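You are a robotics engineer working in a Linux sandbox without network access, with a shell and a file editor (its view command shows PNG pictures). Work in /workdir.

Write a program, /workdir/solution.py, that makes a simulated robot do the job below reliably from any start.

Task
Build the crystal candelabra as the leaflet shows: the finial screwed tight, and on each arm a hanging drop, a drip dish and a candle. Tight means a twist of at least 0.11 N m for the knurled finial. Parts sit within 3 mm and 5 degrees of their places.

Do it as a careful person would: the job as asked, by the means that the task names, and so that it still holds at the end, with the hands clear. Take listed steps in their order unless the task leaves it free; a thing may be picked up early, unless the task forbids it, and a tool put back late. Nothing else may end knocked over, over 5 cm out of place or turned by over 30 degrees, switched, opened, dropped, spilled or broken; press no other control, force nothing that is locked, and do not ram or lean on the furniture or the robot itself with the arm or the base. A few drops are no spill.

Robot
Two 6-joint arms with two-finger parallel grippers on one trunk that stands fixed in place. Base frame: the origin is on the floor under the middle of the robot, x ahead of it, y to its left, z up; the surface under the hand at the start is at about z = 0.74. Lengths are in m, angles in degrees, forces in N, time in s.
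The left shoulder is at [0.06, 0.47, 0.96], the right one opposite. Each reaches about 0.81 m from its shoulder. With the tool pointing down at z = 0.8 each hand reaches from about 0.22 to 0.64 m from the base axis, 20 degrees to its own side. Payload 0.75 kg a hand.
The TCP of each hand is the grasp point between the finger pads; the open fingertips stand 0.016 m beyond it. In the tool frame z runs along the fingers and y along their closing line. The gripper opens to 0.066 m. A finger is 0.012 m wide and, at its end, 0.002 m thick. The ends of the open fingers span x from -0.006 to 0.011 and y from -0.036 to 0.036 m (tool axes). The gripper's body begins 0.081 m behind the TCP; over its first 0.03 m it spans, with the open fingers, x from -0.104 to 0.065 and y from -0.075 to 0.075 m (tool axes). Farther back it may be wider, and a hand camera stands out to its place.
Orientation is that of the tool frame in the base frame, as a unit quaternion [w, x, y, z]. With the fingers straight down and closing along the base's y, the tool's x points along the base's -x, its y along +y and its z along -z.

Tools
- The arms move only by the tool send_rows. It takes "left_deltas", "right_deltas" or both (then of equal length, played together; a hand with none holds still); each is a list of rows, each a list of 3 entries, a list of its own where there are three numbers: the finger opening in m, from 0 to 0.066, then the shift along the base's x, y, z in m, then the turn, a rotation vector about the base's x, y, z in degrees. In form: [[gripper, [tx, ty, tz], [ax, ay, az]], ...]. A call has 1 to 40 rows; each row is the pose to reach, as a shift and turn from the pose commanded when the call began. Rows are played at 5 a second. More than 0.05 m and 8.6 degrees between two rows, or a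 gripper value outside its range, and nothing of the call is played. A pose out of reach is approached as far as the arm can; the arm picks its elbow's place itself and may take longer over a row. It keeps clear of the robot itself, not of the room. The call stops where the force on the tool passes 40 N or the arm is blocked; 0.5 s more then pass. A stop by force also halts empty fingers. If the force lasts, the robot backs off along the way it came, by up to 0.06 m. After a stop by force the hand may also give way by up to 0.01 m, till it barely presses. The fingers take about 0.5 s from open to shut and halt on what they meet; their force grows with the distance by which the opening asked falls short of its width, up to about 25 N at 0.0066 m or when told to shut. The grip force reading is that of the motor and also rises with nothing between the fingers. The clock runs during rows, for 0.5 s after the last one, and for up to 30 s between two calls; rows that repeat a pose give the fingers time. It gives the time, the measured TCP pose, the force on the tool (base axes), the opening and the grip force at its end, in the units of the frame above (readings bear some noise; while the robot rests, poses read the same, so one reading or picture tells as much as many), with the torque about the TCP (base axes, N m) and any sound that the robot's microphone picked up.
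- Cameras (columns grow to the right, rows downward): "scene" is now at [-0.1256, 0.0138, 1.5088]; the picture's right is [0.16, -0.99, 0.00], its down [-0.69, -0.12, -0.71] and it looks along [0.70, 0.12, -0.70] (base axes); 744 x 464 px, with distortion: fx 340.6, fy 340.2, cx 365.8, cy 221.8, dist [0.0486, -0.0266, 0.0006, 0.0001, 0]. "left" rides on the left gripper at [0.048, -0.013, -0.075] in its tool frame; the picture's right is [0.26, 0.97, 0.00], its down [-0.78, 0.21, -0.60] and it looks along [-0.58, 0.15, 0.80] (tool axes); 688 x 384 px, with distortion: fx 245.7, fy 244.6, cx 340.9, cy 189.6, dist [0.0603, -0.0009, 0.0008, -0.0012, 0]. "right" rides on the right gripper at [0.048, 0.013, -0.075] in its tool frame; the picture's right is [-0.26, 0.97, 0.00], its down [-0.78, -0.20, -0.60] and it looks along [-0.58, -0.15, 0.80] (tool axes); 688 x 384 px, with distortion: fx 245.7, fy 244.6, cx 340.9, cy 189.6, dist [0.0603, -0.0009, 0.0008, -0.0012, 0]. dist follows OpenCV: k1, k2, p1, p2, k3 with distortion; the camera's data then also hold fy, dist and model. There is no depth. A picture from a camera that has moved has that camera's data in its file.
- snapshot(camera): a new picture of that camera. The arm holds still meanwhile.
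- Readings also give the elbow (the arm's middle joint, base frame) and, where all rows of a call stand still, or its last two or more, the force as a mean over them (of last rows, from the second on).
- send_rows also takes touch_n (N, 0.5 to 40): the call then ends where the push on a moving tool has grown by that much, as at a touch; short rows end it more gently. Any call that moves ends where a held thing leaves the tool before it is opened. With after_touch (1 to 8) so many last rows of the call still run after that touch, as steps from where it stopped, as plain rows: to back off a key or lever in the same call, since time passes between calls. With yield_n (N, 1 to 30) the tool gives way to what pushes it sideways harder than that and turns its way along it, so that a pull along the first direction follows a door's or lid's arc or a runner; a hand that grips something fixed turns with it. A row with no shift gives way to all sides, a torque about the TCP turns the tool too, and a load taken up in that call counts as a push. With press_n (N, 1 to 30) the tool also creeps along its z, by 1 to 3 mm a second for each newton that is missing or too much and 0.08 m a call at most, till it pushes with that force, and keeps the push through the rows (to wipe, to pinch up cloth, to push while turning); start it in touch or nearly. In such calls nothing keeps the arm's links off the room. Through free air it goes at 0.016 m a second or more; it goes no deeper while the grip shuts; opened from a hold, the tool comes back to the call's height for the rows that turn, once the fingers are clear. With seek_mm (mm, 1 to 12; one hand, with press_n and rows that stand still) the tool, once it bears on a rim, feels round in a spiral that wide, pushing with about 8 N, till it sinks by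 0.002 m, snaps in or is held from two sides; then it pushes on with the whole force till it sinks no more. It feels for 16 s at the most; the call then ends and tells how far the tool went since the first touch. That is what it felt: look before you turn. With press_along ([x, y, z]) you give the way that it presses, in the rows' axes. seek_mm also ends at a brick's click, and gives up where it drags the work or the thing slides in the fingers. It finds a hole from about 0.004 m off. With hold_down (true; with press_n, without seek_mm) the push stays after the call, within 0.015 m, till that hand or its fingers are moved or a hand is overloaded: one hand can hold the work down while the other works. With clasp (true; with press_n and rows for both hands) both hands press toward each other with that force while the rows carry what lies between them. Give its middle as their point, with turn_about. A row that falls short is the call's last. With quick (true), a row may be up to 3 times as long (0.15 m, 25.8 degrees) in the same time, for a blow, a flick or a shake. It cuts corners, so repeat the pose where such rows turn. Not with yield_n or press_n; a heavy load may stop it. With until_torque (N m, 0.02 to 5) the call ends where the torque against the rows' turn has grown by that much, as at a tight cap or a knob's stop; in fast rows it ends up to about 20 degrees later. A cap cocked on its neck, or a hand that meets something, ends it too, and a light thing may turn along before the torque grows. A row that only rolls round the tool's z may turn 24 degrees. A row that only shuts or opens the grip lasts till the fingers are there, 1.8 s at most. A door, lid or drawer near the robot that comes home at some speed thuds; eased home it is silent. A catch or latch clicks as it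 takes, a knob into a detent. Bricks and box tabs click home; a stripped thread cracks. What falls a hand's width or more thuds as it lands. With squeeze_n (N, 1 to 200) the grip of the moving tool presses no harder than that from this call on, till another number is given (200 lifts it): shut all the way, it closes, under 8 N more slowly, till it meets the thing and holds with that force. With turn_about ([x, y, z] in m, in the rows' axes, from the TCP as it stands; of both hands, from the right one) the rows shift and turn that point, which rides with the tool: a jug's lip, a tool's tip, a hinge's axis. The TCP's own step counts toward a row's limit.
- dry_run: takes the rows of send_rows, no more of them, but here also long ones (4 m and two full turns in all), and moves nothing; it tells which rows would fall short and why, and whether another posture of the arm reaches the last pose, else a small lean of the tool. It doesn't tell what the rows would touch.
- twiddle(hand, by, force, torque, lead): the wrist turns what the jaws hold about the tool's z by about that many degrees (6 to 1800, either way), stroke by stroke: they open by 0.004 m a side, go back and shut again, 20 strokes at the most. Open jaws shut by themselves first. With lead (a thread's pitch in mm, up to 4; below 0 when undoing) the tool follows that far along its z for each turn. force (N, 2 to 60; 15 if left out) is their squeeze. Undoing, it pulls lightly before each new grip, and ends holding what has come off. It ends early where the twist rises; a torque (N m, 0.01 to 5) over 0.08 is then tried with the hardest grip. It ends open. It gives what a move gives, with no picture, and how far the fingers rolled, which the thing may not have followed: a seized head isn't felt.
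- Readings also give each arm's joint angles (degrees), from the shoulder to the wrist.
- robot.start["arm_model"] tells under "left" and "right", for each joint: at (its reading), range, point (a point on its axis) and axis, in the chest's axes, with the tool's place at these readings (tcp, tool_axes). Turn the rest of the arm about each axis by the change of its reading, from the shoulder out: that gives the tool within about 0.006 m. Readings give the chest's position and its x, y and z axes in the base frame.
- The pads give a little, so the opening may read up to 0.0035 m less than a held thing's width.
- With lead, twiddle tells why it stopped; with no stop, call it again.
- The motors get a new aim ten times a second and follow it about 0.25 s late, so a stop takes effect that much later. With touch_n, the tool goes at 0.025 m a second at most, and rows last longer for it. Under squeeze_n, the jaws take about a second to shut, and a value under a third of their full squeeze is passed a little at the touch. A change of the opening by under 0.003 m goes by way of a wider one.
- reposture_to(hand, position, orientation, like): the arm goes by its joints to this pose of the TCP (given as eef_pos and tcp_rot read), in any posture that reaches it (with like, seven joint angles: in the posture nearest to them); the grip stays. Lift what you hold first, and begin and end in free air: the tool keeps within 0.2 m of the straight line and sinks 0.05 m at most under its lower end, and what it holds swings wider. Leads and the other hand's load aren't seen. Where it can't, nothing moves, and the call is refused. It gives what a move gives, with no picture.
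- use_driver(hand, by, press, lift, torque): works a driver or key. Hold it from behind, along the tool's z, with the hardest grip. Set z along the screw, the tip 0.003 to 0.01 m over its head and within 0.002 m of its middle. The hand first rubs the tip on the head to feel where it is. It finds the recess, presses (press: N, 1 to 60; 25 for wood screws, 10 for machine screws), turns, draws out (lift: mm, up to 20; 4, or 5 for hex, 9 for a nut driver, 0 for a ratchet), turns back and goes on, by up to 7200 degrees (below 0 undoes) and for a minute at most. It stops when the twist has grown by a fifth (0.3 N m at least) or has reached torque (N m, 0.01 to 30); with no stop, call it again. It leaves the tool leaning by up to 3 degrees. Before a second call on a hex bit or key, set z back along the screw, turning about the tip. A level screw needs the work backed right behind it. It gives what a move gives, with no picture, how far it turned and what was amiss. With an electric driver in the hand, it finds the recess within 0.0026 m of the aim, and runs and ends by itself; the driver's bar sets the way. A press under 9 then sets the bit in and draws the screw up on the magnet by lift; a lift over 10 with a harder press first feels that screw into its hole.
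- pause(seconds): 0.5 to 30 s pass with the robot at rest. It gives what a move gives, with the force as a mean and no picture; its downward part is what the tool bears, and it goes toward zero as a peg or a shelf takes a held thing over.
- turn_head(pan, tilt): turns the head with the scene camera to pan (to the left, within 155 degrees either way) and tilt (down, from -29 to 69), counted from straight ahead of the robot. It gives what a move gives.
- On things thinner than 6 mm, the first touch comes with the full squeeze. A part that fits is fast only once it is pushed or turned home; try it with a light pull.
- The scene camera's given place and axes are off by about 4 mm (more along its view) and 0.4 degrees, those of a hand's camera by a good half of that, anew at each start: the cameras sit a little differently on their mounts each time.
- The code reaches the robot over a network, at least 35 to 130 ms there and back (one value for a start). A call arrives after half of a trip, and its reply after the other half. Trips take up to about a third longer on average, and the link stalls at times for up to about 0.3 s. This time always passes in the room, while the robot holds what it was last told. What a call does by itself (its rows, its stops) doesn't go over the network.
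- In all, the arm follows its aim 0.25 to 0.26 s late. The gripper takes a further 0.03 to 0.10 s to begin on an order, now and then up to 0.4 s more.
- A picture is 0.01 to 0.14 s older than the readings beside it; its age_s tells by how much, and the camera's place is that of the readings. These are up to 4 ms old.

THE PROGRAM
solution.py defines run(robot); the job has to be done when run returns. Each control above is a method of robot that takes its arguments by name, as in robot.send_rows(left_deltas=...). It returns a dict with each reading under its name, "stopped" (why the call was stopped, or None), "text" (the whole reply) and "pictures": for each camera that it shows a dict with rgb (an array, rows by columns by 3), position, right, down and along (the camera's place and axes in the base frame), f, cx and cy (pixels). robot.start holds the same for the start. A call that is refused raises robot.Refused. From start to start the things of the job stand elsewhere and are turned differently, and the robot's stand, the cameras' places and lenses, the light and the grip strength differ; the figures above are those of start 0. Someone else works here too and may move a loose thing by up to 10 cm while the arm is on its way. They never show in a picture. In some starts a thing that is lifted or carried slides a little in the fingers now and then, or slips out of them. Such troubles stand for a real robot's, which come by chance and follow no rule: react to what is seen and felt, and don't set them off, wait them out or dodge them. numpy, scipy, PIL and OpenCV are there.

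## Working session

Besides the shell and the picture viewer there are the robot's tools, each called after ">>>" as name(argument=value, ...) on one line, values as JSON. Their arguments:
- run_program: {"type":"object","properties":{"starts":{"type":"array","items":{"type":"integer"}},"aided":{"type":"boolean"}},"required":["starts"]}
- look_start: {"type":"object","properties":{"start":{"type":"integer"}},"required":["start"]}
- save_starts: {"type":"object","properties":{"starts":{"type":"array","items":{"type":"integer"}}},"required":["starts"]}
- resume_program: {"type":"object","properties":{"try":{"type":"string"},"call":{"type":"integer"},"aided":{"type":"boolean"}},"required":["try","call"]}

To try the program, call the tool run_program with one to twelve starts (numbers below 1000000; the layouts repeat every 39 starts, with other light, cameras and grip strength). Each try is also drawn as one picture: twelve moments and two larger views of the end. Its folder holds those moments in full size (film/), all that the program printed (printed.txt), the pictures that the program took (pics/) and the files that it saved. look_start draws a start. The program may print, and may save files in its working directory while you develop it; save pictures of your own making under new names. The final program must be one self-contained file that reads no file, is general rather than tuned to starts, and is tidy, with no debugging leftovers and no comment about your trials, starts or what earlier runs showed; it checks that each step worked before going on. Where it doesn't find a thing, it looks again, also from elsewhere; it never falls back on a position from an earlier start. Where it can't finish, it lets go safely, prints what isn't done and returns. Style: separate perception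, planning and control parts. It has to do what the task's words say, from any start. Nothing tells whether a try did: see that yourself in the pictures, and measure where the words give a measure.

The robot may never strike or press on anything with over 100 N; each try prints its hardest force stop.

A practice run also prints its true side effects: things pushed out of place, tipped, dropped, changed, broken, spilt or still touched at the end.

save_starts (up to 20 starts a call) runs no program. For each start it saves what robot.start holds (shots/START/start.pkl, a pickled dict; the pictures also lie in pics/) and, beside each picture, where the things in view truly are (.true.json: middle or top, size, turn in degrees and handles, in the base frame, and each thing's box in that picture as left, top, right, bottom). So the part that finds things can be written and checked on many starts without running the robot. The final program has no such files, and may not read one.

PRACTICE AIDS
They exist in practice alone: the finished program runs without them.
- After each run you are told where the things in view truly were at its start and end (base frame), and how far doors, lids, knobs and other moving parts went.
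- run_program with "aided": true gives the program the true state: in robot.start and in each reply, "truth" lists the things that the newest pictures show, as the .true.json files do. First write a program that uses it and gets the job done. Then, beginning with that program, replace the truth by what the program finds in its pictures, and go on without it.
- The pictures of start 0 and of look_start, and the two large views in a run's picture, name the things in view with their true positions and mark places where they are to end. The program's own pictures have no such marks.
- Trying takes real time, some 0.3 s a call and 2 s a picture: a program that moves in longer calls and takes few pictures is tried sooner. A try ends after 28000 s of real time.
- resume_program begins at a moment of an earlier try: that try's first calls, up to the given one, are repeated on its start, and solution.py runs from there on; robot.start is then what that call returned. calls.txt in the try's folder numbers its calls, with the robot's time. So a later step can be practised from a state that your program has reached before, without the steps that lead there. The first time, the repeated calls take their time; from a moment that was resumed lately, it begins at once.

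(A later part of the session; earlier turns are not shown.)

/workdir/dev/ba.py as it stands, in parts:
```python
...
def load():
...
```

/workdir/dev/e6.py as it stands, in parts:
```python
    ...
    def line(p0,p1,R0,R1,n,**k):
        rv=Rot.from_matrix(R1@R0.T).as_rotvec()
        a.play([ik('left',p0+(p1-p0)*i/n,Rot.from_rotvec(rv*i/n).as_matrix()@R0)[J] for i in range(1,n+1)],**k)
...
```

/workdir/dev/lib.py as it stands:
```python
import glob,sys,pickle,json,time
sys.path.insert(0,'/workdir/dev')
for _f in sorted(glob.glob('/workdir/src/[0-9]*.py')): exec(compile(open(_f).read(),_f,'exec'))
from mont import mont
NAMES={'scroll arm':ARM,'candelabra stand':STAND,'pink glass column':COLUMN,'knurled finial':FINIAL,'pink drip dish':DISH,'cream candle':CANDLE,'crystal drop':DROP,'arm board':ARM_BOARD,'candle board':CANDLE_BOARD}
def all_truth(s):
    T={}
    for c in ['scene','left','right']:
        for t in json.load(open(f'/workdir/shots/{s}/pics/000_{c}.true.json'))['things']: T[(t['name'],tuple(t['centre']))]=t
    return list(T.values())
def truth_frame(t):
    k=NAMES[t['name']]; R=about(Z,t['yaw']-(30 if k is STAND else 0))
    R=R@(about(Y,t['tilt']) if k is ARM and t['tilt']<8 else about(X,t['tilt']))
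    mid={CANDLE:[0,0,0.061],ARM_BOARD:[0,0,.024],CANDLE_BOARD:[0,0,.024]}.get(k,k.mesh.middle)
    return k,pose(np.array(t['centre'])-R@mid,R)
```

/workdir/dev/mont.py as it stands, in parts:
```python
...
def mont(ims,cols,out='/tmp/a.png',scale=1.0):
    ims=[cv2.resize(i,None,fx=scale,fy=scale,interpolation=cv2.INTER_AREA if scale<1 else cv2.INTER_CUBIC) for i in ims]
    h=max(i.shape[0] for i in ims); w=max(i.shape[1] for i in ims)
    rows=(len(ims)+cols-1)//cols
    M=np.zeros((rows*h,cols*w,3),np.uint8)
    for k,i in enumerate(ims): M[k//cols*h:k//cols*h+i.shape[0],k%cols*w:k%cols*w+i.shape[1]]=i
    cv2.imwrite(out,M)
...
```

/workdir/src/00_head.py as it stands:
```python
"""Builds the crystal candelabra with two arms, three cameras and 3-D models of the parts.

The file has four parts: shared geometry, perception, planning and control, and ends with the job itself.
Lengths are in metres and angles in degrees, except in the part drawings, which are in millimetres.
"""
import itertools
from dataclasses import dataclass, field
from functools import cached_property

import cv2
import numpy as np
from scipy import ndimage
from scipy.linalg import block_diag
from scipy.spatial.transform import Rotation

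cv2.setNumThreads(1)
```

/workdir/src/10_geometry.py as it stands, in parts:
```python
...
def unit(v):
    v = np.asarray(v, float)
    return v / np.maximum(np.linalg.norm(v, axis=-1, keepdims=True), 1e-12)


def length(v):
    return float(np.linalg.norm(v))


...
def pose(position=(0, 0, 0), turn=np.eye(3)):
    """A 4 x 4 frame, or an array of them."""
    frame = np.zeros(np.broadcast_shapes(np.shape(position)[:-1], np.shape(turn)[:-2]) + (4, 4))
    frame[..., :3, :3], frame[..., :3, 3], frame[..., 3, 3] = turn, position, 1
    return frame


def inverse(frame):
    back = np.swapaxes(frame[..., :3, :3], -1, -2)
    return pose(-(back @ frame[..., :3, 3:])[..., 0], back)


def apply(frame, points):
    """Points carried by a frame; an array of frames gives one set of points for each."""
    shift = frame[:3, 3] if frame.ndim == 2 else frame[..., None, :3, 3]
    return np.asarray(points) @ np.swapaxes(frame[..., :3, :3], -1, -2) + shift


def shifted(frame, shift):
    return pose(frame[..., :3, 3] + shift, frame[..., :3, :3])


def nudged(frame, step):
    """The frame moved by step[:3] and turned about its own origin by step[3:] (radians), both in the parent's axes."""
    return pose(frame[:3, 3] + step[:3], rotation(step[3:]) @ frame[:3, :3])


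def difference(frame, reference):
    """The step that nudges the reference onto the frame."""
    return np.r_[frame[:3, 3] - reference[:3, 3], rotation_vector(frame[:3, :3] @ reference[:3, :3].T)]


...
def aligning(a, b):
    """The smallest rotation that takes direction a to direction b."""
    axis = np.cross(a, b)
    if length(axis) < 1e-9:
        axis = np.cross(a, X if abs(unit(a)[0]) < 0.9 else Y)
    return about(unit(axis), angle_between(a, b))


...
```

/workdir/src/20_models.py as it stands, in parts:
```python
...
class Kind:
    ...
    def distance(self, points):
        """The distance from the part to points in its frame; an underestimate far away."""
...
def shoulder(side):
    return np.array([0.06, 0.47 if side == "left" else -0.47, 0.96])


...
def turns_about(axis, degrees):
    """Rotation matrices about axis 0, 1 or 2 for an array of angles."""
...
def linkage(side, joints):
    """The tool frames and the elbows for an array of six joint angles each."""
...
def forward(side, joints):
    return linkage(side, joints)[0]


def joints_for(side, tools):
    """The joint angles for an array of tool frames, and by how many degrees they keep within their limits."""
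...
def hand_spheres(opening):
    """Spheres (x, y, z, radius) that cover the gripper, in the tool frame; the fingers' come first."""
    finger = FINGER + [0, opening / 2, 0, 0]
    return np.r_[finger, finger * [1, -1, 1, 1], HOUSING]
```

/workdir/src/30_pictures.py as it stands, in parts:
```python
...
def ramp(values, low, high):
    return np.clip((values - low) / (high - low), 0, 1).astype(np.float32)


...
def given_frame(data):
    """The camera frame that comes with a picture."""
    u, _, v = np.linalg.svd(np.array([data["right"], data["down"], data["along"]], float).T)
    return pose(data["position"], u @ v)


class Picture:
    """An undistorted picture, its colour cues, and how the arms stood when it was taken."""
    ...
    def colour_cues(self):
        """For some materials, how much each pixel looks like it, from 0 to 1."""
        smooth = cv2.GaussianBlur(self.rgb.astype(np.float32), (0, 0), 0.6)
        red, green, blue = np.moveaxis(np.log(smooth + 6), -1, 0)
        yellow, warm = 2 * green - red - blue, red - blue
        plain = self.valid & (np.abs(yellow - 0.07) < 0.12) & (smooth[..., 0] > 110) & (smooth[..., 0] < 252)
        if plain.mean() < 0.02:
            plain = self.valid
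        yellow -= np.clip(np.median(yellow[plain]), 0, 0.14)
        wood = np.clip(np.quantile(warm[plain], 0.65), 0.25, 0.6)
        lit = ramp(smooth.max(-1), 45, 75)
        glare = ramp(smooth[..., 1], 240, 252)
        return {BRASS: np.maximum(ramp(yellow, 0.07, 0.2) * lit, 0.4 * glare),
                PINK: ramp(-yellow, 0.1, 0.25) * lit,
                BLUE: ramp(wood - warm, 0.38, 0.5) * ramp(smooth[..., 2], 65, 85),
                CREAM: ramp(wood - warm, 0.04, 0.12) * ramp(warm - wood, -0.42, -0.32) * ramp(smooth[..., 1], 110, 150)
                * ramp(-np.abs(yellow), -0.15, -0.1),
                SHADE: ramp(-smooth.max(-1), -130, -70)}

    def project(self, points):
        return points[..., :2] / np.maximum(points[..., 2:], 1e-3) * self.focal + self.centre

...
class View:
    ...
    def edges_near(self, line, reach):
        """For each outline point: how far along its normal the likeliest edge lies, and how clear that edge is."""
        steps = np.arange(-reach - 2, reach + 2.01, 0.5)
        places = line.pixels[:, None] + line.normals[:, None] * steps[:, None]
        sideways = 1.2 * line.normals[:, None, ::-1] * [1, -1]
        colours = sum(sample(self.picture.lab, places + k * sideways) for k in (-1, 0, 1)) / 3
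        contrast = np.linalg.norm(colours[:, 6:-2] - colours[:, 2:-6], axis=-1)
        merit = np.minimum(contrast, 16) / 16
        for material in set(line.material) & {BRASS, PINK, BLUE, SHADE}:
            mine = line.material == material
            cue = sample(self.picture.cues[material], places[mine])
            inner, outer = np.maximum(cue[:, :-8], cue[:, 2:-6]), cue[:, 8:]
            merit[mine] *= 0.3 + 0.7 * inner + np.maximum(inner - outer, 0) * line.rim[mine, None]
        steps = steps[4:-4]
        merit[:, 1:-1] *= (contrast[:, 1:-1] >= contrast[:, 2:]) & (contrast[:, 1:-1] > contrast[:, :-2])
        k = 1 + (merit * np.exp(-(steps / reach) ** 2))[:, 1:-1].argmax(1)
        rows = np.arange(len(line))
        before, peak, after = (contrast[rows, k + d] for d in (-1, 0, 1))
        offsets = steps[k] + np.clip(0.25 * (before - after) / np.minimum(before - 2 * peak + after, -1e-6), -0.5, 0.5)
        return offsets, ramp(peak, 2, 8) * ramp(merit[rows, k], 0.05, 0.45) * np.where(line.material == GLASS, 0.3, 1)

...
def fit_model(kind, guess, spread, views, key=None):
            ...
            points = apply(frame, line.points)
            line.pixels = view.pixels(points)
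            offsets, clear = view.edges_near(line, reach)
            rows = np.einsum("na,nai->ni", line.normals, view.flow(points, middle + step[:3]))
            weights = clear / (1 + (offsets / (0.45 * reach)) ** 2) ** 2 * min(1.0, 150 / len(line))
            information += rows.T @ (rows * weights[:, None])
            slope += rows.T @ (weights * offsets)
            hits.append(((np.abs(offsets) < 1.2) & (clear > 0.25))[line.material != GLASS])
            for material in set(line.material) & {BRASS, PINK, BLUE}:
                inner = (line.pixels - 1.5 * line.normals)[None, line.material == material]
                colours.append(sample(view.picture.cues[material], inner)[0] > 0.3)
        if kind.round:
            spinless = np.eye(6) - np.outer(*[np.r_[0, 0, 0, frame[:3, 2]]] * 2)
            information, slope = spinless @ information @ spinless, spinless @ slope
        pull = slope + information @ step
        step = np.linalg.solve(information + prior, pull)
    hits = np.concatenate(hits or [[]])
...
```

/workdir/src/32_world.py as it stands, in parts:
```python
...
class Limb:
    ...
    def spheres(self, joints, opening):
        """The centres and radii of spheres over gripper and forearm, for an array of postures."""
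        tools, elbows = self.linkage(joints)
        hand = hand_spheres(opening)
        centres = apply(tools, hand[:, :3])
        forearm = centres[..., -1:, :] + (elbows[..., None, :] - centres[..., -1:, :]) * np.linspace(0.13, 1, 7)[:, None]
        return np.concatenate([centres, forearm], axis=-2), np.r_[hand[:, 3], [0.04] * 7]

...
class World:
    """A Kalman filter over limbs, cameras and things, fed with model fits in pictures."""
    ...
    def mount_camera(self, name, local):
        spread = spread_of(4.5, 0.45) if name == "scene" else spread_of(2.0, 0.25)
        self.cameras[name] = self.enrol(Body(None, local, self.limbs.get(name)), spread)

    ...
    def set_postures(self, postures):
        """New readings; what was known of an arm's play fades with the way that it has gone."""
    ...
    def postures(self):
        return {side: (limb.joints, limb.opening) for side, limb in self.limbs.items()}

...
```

```bash
cd /workdir/dev; cat > t2.py <<'E'
from t1 import *
ims=[]
for s,idx in ((31,(0,1,11)),(28,(0,4,12))):
    C=[(k['camera'],o) for n,k,o in pickle.load(open(f'/workdir/runs/008_start{s}/calls.pkl','rb')) if n=='snapshot']
    for i in idx:
        c,o=C[i]; p=Picture(c,o['pictures'][c],None); q=p.cues
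        im=q[BRASS][...,None]*[0,200,255]+q[PINK][...,None]*[200,0,255]+q[BLUE][...,None]*[255,60,0]+q[CREAM][...,None]*[0,200,0]+q[SHADE][...,None]*[50,50,50]
        ims+=[p.rgb[-384:,-688:,::-1],im.clip(0,255).astype('u1')[-384:,-688:]]
mont(ims,4,scale=0.58)
E
python3 t2.py
```

```text
(no output)
```

View /tmp/a.png

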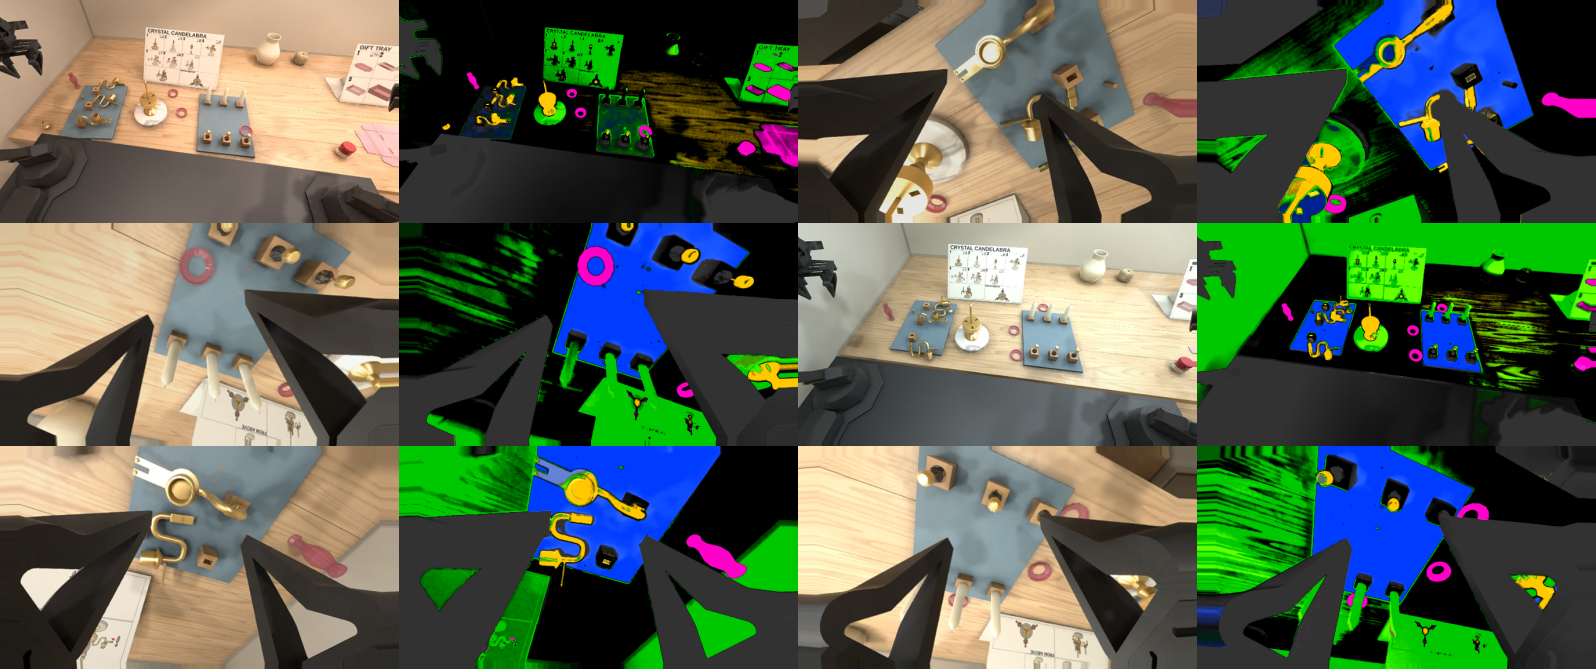

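```bash
cd /workdir; df -h . | tail -1; du -sh runs; ls runs/010_start11 runs/010_start11/pics | head -20; python3 - <<'E'
s=open('/workdir/src/30_pictures.py').read()
a=s.index('        smooth = cv2.GaussianBlur(self.rgb'); b=s.index('    def project(self')
s=s[:a]+'''        smooth = cv2.GaussianBlur(self.rgb.astype(np.float32), (0, 0), 0.6)
        red, green, blue = np.moveaxis(np.log(smooth + 6), -1, 0)
        yellow = 2 * green - red - blue
        plain = self.valid & (np.abs(yellow - 0.07) < 0.12) & (smooth[..., 0] > 110) & (smooth[..., 0] < 250)
        yellow -= np.median(yellow[plain]) if plain.mean() > 0.02 else 0.07
        lit, clipped = ramp(smooth.max(-1), 45, 75), ramp(smooth[..., 0], 246, 254)
        return {BRASS: np.maximum(ramp(yellow - 0.07 * clipped, 0.07, 0.2) * lit, 0.4 * ramp(smooth[..., 1], 240, 252)),
                PINK: ramp(-yellow, 0.1, 0.25) * lit,
                SHADE: ramp(-smooth.max(-1), -130, -70)}

'''+s[b:]
s=s.replace("set(line.material) & {BRASS, PINK, BLUE, SHADE}","set(line.material) & set(self.picture.cues)").replace("{BRASS, PINK, BLUE}","{BRASS, PINK}")
open('/workdir/src/30_pictures.py','w').write(s)
E
cat > src/50_planning.py <<'E'


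# ======================================================================================================================
# Planning
# ======================================================================================================================

SPINS = pose(turn=turns_about(2, np.arange(0, 360, 15)))
STANDOFF = 0.06  # how far behind a grasp the hand waits and looks
LIFT = 0.05
HANDOVER_COST = 2.5


def backed(tools, distance):
    return shifted(tools, -distance * tools[..., :3, 2])


def shortfall(value, wanted):
    """Nothing where the value is as wanted, and up to 1 as it falls to zero."""
    return np.clip(1 - value / wanted, 0, 1)


@dataclass
class Choice:
    cost: float
    limb: Limb
    grasp: Grasp
    tool: np.ndarray  # where the tool is when it grips or lets go
    seat: object = None


@dataclass(eq=False)
class Seat:
    """A place for a part on the stand or on an arm."""
    kind: Kind
    base: Body
    local: np.ndarray
    part: Body = None

    @property
    def frame(self):
        return self.base.frame @ self.local


class Planner:
    """Chooses grasps and collision-free ways in the world as it is believed to be."""

    def __init__(self, world, room):
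        self.world, self.room = world, room

    def held_by(self, limb):
        return next((body for body in self.world.bodies if body.parent is limb), None)

    def solids(self, limb, skip=()):
        return [(body.kind, body.frame) for body in self.world.bodies if body.parent is not limb and body not in skip]

    @staticmethod
    def gaps(centres, radii, solids, room=None):
        """For each set of spheres, the least gap to the solids and the room; wide gaps are not told exactly."""
        points, radii = centres.reshape(-1, 3), np.broadcast_to(radii, centres.shape[:-1]).ravel()
        gaps = np.full(len(points), 0.03) if room is None else room.distance(points) - radii
        low, high, squares = points.min(0), points.max(0), (points ** 2).sum(1)
        for kind, frame in solids:
            middle, reach = apply(frame, kind.mesh.middle), kind.mesh.radius + 0.03 + radii.max()
            if (middle > low - reach).all() and (middle < high + reach).all():
                near = np.flatnonzero(squares - 2 * points @ middle + middle @ middle < reach ** 2)
                gaps[near] = np.minimum(gaps[near], kind.distance(apply(inverse(frame), points[near])) - radii[near])
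        return gaps.reshape(centres.shape[:-1]).min(-1)

    def arm_gaps(self, limb, joints, opening, solids):
        """The arm's least gap to the room, the solids and its own forearm, for an array of postures."""
        centres, radii = limb.spheres(joints, opening)
        own = np.linalg.norm(centres[..., -7:-3, :] - centres[..., -11:-10, :], axis=-1).min(-1) - 0.066
        return np.minimum(self.gaps(centres, radii, solids, self.room), np.where(own > 0, 1, own))

    def travel_gaps(self, limb, joints, opening):
        """The least gap of the arm and its load to everything, the other arm included."""
        solids, held = self.solids(limb), self.held_by(limb)
        gaps = self.arm_gaps(limb, joints, opening, solids)
        centres, radii = limb.spheres(joints, opening)
        if held is not None:
            load = apply(limb.linkage(joints)[0] @ held.local, held.kind.shell)
            gaps = np.minimum(gaps, self.gaps(load, 0.002, solids, self.room))
            centres, radii = np.concatenate([centres, load[:, ::3]], 1), np.r_[radii, np.full(load[:, ::3].shape[1], 0.008)]
        other = self.other(limb)
        return np.minimum(gaps, sphere_gaps(centres, radii, *other.spheres(other.joints, other.opening)))

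    def other(self, limb):
        return next(other for other in self.world.limbs.values() if other is not limb)

    def route(self, limb, goal, opening):
        """Postures that lead to the goal with room to spare, or None."""
        start, random = limb.joints, np.random.default_rng(0)
        shares = np.r_[np.zeros(40), np.ones(40), random.uniform(size=60)][:, None]
        rise, fold = random.uniform(2, 32, len(shares)), random.uniform(-0.5, 1.5, len(shares))
        detours = np.c_[0 * rise, -rise, fold * rise, 0 * rise, (1 - fold) * rise, 0 * rise]
        detours += random.normal(size=detours.shape) * [0.25, 0, 0, 0.4, 0.5, 0.3] * rise[:, None]
        posts = np.clip(start + shares * (goal - start) + detours, JOINT_LOW + 2, JOINT_HIGH - 2)
        above = shifted(limb.linkage(np.array([start, goal]))[0][:, None], np.outer([0.03, 0.07, 0.12], Z))
        straight_up, room = limb.joints_for(above.reshape(-1, 4, 4))
        posts = np.r_[[start, goal], straight_up[room > 0], posts]
        gaps = self.travel_gaps(limb, posts, opening)
        posts = posts[(gaps > 0.012) | (np.arange(len(posts)) < 2)]
        ends = limb.spheres(posts[:2], opening)[0][:, [0, -11]]
        lengths = np.linalg.norm((posts[:, None] - posts) * [9, 9, 6, 3, 3, 1.5], axis=-1) * MM + 0.04

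        def clear(a, b, margin):
            joints = np.linspace(posts[a], posts[b], 2 + int(lengths[a, b] / 0.012))
            gone = np.linalg.norm(limb.spheres(joints, opening)[0][:, None, [0, -11]] - ends, axis=-1).max(-1)
            wanted = np.minimum((np.minimum(gaps[:2] - 0.002, 0.6 * gaps[:2]) + 0.2 * gone).min(1), margin)
            return (self.travel_gaps(limb, joints, opening) >= wanted).all()

        for margin in (0.025, 0.012):
            graph, known = lengths.copy(), set()
            for _ in range(250):
                before = dijkstra(graph, indices=1, return_predecessors=True)[1]
                if before[0] < 0:
                    break
                path = [0]
                while path[-1] != 1:
                    path.append(before[path[-1]])
                for a, b in zip(path, path[1:]):
                    if (a, b) not in known and not clear(a, b, margin):
                        graph[a, b] = graph[b, a] = 0
                        break
                    known.add((a, b))
                else:
                    return posts[path[1:]]
        return None

    def rate(self, limb, grasps, frame, kind, stages, solids):
        """The cost of each grasp at each spin of a part at this frame; stages(tools) lists the frames to pass."""
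        spins = SPINS if kind.round else SPINS[:1]
        tools = frame @ spins @ np.array([grasp.frame for grasp in grasps])[:, None]
        joints, room = limb.joints_for(np.array(stages(tools)))
        swing = np.abs(joints - joints[0]).max((0, -1))
        room = np.where(swing < 45, room.min(0), -1)
        gaps = np.full(room.shape, -1.0)
        openings = np.array([grasp.opening for grasp in grasps])[:, None]
        for opening in np.unique(openings):
            chosen = np.argwhere((room > 1) & (openings == opening))
            gaps[tuple(chosen.T)] = 1
            for stage in joints:
                if len(chosen):
                    which = tuple(chosen.T)
                    gaps[which] = np.minimum(gaps[which], self.arm_gaps(limb, stage[which], opening, solids))
                    chosen = chosen[gaps[which] > 0.001]
        costs = (np.array([grasp.cost for grasp in grasps])[:, None] + 3 * shortfall(gaps, 0.012) ** 2
                 + 2 * shortfall(room, 14) ** 2 + swing / 40 + 0.4 * (1 + tools[..., 2, 2]) + 0.6 * np.maximum(tools[..., 2, 0], 0))
        return np.where(gaps > 0.001, costs, np.inf), tools

    def best_spins(self, limb, grasps, costs, tools, seat=None):
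        return [Choice(row.min(), limb, grasp, frames[row.argmin()], seat) for grasp, row, frames in zip(grasps, costs, tools)]

    def pickings(self, limb, body):
        """For each grasp of the body's kind, the best way to take the body up with it."""
        def stages(tools):
            return [tools, backed(tools, 0.025), backed(tools, STANDOFF), shifted(tools, LIFT * Z)]
        grasps = body.kind.grasps
        return self.best_spins(limb, grasps, *self.rate(limb, grasps, body.frame, body.kind, stages, self.solids(limb, [body])))

    def placings(self, limb, kind, grasps, seats, skip=()):
        """For each grasp, the best way to put a part held so onto one of the seats."""
        options = []
        for seat in seats:
            def stages(tools):
                return ([tools, backed(tools, 0.02), backed(tools, 0.05)]
                        + [shifted(tools, seat.frame[:3, :3] @ offset) for offset in WAYS_IN[kind][::2]])
            options.append(self.best_spins(limb, grasps, *self.rate(limb, grasps, seat.frame, kind, stages,
                                                                    self.solids(limb, skip)), seat))
        return [min(row, key=lambda choice: choice.cost) for row in zip(*options)]

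    def worth(self, kind, seats, skip):
        """For each limb and grasp, the cost still to come once the part is held so, hand-overs included."""
        direct = {limb: np.array([choice.cost for choice in self.placings(limb, kind, kind.grasps, seats, skip)])
                  for limb in self.world.limbs.values()}
        worth = direct
        for _ in range(2):
            worth = {limb: np.minimum(direct[limb], HANDOVER_COST + kind.costs
                                      + np.where(kind.partners, worth[self.other(limb)], np.inf).min(1)) for limb in direct}
        return worth

    def best_picks(self, bodies, seats):
        """Ways to take up one of these loose parts, as (choice, body), the cheapest first."""
        worth = self.worth(bodies[0].kind, seats, bodies if len(bodies) == 1 else ())
        options = []
        for body, limb in itertools.product(bodies, worth):
            for choice, later in zip(self.pickings(limb, body), worth[limb]):
                choice.cost += later
                if np.isfinite(choice.cost):
                    options.append((choice, body))
        return sorted(options, key=lambda option: option[0].cost)

    def handover(self, giver, body, worth):
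        """The cheapest way to pass the held body on: the taker's choice and the giver's tool frame, or None."""
        taker, kind, held = self.other(giver), body.kind, inverse(body.local)
        spins = SPINS if kind.round else SPINS[:1]
        mine = hand_spheres(giver.opening + 0.01)
        mine = np.concatenate([np.c_[apply(backed(held, back), mine[:, :3]), mine[:, 3]] for back in (0, 0.03)])
        options = []
        for index in np.argsort(worth)[:min(120, np.isfinite(worth).sum())]:
            grasp = kind.grasps[index]
            tools, yours = spins @ grasp.frame, hand_spheres(grasp.opening)
            gaps = np.min([sphere_gaps(apply(backed(tools, back), yours[:, :3]), yours[:, 3], mine[:, :3], mine[:, 3])
                           for back in (0, 0.03)], axis=0)
            costs = worth[index] + 3 * shortfall(gaps, 0.014) ** 2 + 0.5 * (1 + tools[:, :3, 2] @ held[:3, 2])
            options += [(costs[k], index, tools[k]) for k in np.argsort(costs)[:3] if gaps[k] > 0.003]
        best = None
        for cost, index, tool in sorted(options, key=lambda option: option[0])[:40]:
            if best is not None and cost + 0.5 > best[0].cost:
                break
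            extra, frame = self.meeting(giver, body, tool, kind.grasps[index])
            if np.isfinite(extra) and (best is None or cost + extra < best[0].cost):
                best = Choice(cost + extra, taker, kind.grasps[index], frame @ tool), frame @ held
        return best

    def meeting(self, giver, body, tool, grasp):
        """Where a part is best held out for the other hand, whose tool is given in the part's frame."""
        taker, held = self.other(giver), inverse(body.local)
        across = unit(held[:3, 2] - tool[:3, 2])
        toward = unit(shoulder(taker.side) - shoulder(giver.side))
        turns = (turns_about(2, np.array([-20, 0, 20]))[:, None, None] @ turns_about(0, np.array([-25, 0, 25]))[:, None]
                 @ turns_about(1, np.arange(0, 360, 30)) @ aligning(across, toward)).reshape(-1, 3, 3)
        spots = np.array(list(itertools.product((0.36, 0.45), (-0.2, -0.1, 0, 0.1, 0.2), (0.93, 1.02, 1.12))))
        frames = pose(spots[:, None] - turns @ body.kind.mesh.middle, turns).reshape(-1, 4, 4)
        hands = [(giver, held, giver.opening + 0.016), (taker, tool, grasp.opening)]
        solved = [limb.joints_for(np.array([frames @ local, backed(frames @ local, STANDOFF)])) for limb, local, _ in hands]
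        room = np.min([np.where(np.abs(joints[1] - joints[0]).max(1) < 35, room.min(0), -1) for joints, room in solved], axis=0)
        costs = 2 * shortfall(room, 20) ** 2 + 2 * (frames[:, 2, 3] - 0.9)
        costs += np.abs(solved[0][0][0] - giver.joints).max(1) / 400
        chosen = np.argsort(np.where(room > 3, costs, np.inf))[:min(150, (room > 3).sum())]
        if not len(chosen):
            return np.inf, None
        solids = self.solids(giver)
        gaps = np.min([self.arm_gaps(limb, joints[:, chosen], opening, solids).min(0)
                       for (limb, _, opening), (joints, _) in zip(hands, solved)]
                      + [self.gaps(apply(frames[chosen], body.kind.shell), 0, solids, self.room)], axis=0)
        costs = np.where(gaps > 0.02, costs[chosen], np.inf)
        return costs.min(), frames[chosen[costs.argmin()]]

    def viewpoint(self, limb, point, distance, avoid=()):
        """A free posture from which the hand's camera sees the point well, from a new direction; or None."""
        mount = self.world.cameras[limb.side].local
        leans, turns, rolls = np.meshgrid([10, 25, 40, 55], np.arange(0, 360, 20), np.arange(0, 360, 45))
        turn = turns_about(2, turns.ravel()) @ turns_about(1, 180 - leans.ravel()) @ turns_about(2, rolls.ravel())
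        sight = unit(mount[:3, 2] - 0.35 * mount[:3, 1])  # the picture's upper half is free of the fingers
        tools = pose(point - turn @ (mount[:3, 3] + distance * sight), turn)
        joints, room = limb.joints_for(tools)
        sights = turn @ sight
        costs = shortfall(room, 15) + np.abs((joints - limb.joints) * [1, 1, 1, 0.5, 0.5, 0.3]).max(1) / 100
        costs += 3 * np.maximum(sights[:, 2] + 0.8, 0) + sum(4 * ramp(sights @ other, 0.75, 1) for other in avoid)
        chosen = np.argsort(np.where(room > 3, costs, np.inf))[:min(80, (room > 3).sum())]
        if not len(chosen):
            return None
        eyes = apply(tools[chosen], mount[None, :3, 3])
        lines = point + (eyes - point) * np.linspace(0.3, 0.9, 12)[:, None]
        costs = costs[chosen] + 2 * shortfall(self.gaps(lines, 0, self.solids(limb)), 0.015)
        costs = np.where(self.travel_gaps(limb, joints[chosen], 0.066) > 0.025, costs, np.inf)
        return joints[chosen[costs.argmin()]] if np.isfinite(costs.min()) else None


def sphere_gaps(centres, radii, others, other_radii):
    """For each set of spheres, the least gap to one other set."""
    squares = (centres ** 2).sum(-1)[..., None] + (others ** 2).sum(-1) - 2 * centres @ others.T
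    return (np.sqrt(np.maximum(squares, 0)) - radii[:, None] - other_radii).min((-1, -2))
E
cat > src/60_control.py <<'E'


# ======================================================================================================================
# Control
# ======================================================================================================================


class Setback(Exception):
    """A step did not work out; the job looks again and tries anew."""


def tool_reading(reply, side):
    return pose(reply[f"{side}_eef_pos"], Rotation.from_quat(np.roll(reply[f"{side}_tcp_rot"], -1)).as_matrix())


def posture_reading(reply, side):
    return joints_for(side, tool_reading(reply, side))[0], reply[f"{side}_opening"]


class Friction:
    """Learns where each joint comes to rest: off its command by a bias, and short of it by a dead band."""

    def __init__(self):
        self.values = np.array([[0, 0.7, 0, 0, 0, 0], [0.2, 1.15, 0.35, 0.25, 0.4, 0.1]]).T
        self.covariance = np.array([np.diag([0.5, 0.2 * band]) ** 2 for band in self.values[:, 1]])

    def lead(self, directions):
        """How far beyond its goal the command must lie for a joint that moves in this direction."""
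        return directions * self.values[:, 1] - self.values[:, 0]

    def learn(self, directions, leads, travel):
        for joint, band in enumerate(self.values[:, 1]):
            self.covariance[joint] += np.diag([0.3, 0.1]) ** 2 * band ** 2 * (0.01 + min(travel / 30, 2))
            if directions[joint]:
                row = np.array([-1, directions[joint]])
                gain = self.covariance[joint] @ row / (row @ self.covariance[joint] @ row + 0.02 ** 2)
                self.values[joint] += gain * (leads[joint] - row @ self.values[joint])
                self.covariance[joint] -= np.outer(gain, row @ self.covariance[joint])


class Hand:
    """Moves one arm along joint paths and to precise frames, and works its gripper and camera."""

    def __init__(self, rig, side):
        self.rig, self.side, self.limb = rig, side, rig.world.limbs[side]
        self.command, self.opening, self.friction = self.limb.joints, self.limb.opening, Friction()
        self.mount = inverse(tool_reading(rig.robot.start, side)) @ given_frame(rig.robot.start["pictures"][side])
        rig.world.mount_camera(side, self.mount)

    def play(self, commands, **options):
        """Sends joint commands as rows; returns why the robot stopped, or None."""
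        frames, reason = list(forward(self.side, np.array(commands))), None
        while frames and reason is None:
            origin, rows = forward(self.side, self.command), []
            while frames and len(rows) < 40 and (not rows or length(rows[-1][2]) < 140):
                step = difference(frames.pop(0), origin)
                rows.append([float(self.opening), step[:3].tolist(), np.degrees(step[3:]).tolist()])
                self.command, commands = commands[0], commands[1:]
            reply = self.rig.call("send_rows", **{f"{self.side}_deltas": rows}, **options)
            reason = reply["stopped"]
            if reason is not None or "commanded pose is now" in reply["text"]:
                self.command = self.limb.joints
        return reason

    def follow(self, path, pace=0.03, free=True, **options):
        """Leads the joints through the postures, at most pace metres a row, allowing for their friction."""
        start = last = self.limb.joints
        commands, leads, directions, runs = [self.command], self.command - start, np.zeros(6), np.zeros(6)
        for goal in path:
            way = np.where(np.abs(goal - last) > 0.008, np.sign(goal - last), 0)
            runs = np.where(way == directions, runs, 0) + np.abs(goal - last)
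            directions = np.where(way, way, directions)
            commands += between(self.side, commands[-1], last + np.where(way, self.friction.lead(0.85 * way), leads), 0.04)
            leads = np.where(way, self.friction.lead(way), leads)
            commands += between(self.side, last + leads, goal + leads, pace)
            last = goal
        reason = self.play(commands[1:] + commands[-1:], **options)
        if free and reason is None:
            moved = directions * (self.limb.joints - (last - directions * runs)) > 0.03
            self.friction.learn(directions * moved, self.command - self.limb.joints, np.abs(last - start).max())
        return reason

    def travel(self, path):
        reason = self.follow(path)
        if reason is not None:
            raise Setback(f"the {self.side} arm stopped on its way ({reason})")

    def slide(self, tool, pace=0.008, **options):
        """Moves the true tool along a straight line to this frame."""
        start = self.limb.frame
        step = difference(tool, start)
        count = 1 + int(max(length(step[:3]) / 0.012, length(step[3:]) / 0.1))
        path, room = self.limb.joints_for(np.array([nudged(start, step * k / count) for k in range(1, count + 1)]))
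        if room.min() < -3.5 or np.abs(np.diff(np.r_[[self.limb.joints], path], axis=0)).max() > 30:
            raise Setback(f"the {self.side} arm cannot reach along the line")
        return self.follow(path, pace, **options)

    def miss(self, tool, point):
        """How far a point of the tool is from where it would be with the tool at that frame."""
        return apply(self.limb.frame, point) - apply(tool, point)

    def settle(self, tool, tolerance, point=PAD, loose=None):
        """Brings a point of the tool to its place; errors along the loose direction count less."""
        for _ in range(5):
            error = self.miss(tool, point)
            if loose is not None:
                error = error - 0.8 * loose * (error @ loose)
            if length(error) < tolerance and length(difference(self.limb.frame, tool)[3:]) < 0.012:
                return
            reason = self.slide(tool)
            if reason is not None:
                raise Setback(f"the {self.side} arm stopped ({reason})")

    def rest(self):
        """Takes the pull off the joints, so that nothing springs when the fingers open."""
        self.play(between(self.side, self.command, self.limb.joints + self.friction.lead(np.zeros(6)), 0.02))

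    def grip(self, opening, **options):
        self.opening = opening
        self.play([self.command] * 2, **options)


def between(side, start, goal, pace):
    """Postures from start to goal, so close that the tool moves at most pace metres and 6 degrees between two."""
    frames = forward(side, np.linspace(start, goal, 9))
    steps = np.array([difference(b, a) for a, b in zip(frames, frames[1:])])
    rows = 8 * max(np.linalg.norm(steps[:, :3], axis=1).max() / pace, np.linalg.norm(steps[:, 3:], axis=1).max() / 0.1,
                   np.abs(goal - start).max() / 80)
    return list(np.linspace(start, goal, int(np.ceil(rows)) + 1)[1:]) or [goal]


class Rig:
    """The robot's calls, with every reading passed on to the world estimate."""

    def __init__(self, robot):
        self.robot = robot
        self.world = World({side: posture_reading(robot.start, side) for side in SIDES})
        self.hands = {side: Hand(self, side) for side in SIDES}

    def call(self, name, **arguments):
        reply = getattr(self.robot, name)(**arguments)
        self.world.set_postures({side: posture_reading(reply, side) for side in SIDES})
        return reply

    def picture(self, camera):
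        data = self.robot.snapshot(camera=camera)["pictures"][camera]
        if camera in self.hands:
            tool = given_frame(data) @ inverse(self.hands[camera].mount)
            self.world.set_postures({camera: (joints_for(camera, tool)[0], self.world.limbs[camera].opening)})
        elif camera not in self.world.cameras:
            self.world.mount_camera(camera, given_frame(data))
        return Picture(camera, data, self.world.postures())
E
sed -i 's/^from scipy.linalg import block_diag$/from scipy.linalg import block_diag\nfrom scipy.sparse.csgraph import dijkstra/' src/00_head.py
```

```text
/dev/vda        252G  1.8G   80G   3% /
304M	runs
runs/010_start11:
calls.pkl
calls.txt
film
film.png
pics
printed.txt
solution.py

runs/010_start11/pics:
000_left.json
000_left.png
000_right.json
000_right.png
000_scene.json
000_scene.png
005_scene.json
005_scene.png
007_scene.json
007_scene.png
```

```bash
cd /workdir; ls; ls src dev runs; wc -l src/*
```

```text
dev
pics
runs
shots
solution.py
src
start0
dev:
ba.pkl
ba.py
base0.py
cal.py
cam0.py
colplot.py
colstat.pkl
colstat.py
e1.py
e2.py
e3.py
e4.py
e5.py
e6.py
e7.py
e8.py
feas.py
fing.py
hull.py
hull2.py
jarm.py
kerr.pkl
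kin0.py
lay.py
lib.py
mont.py
pm.py
rec.py
sfm.py
t1.py
t2.py
top.py
truecams.pkl

runs:
002_start1
004_start11
005_start11
006_start0
007_start1
008_start12
008_start16
008_start24
008_start28
008_start3
008_start31
009_start11
009_start30
010_start11
011_start11

src:
00_head.py
10_geometry.py
20_models.py
30_pictures.py
32_world.py
50_planning.py
60_control.py
   17 src/00_head.py
  151 src/10_geometry.py
  239 src/20_models.py
  270 src/30_pictures.py
  246 src/32_world.py
  264 src/50_planning.py
  152 src/60_control.py
 1339 total
```

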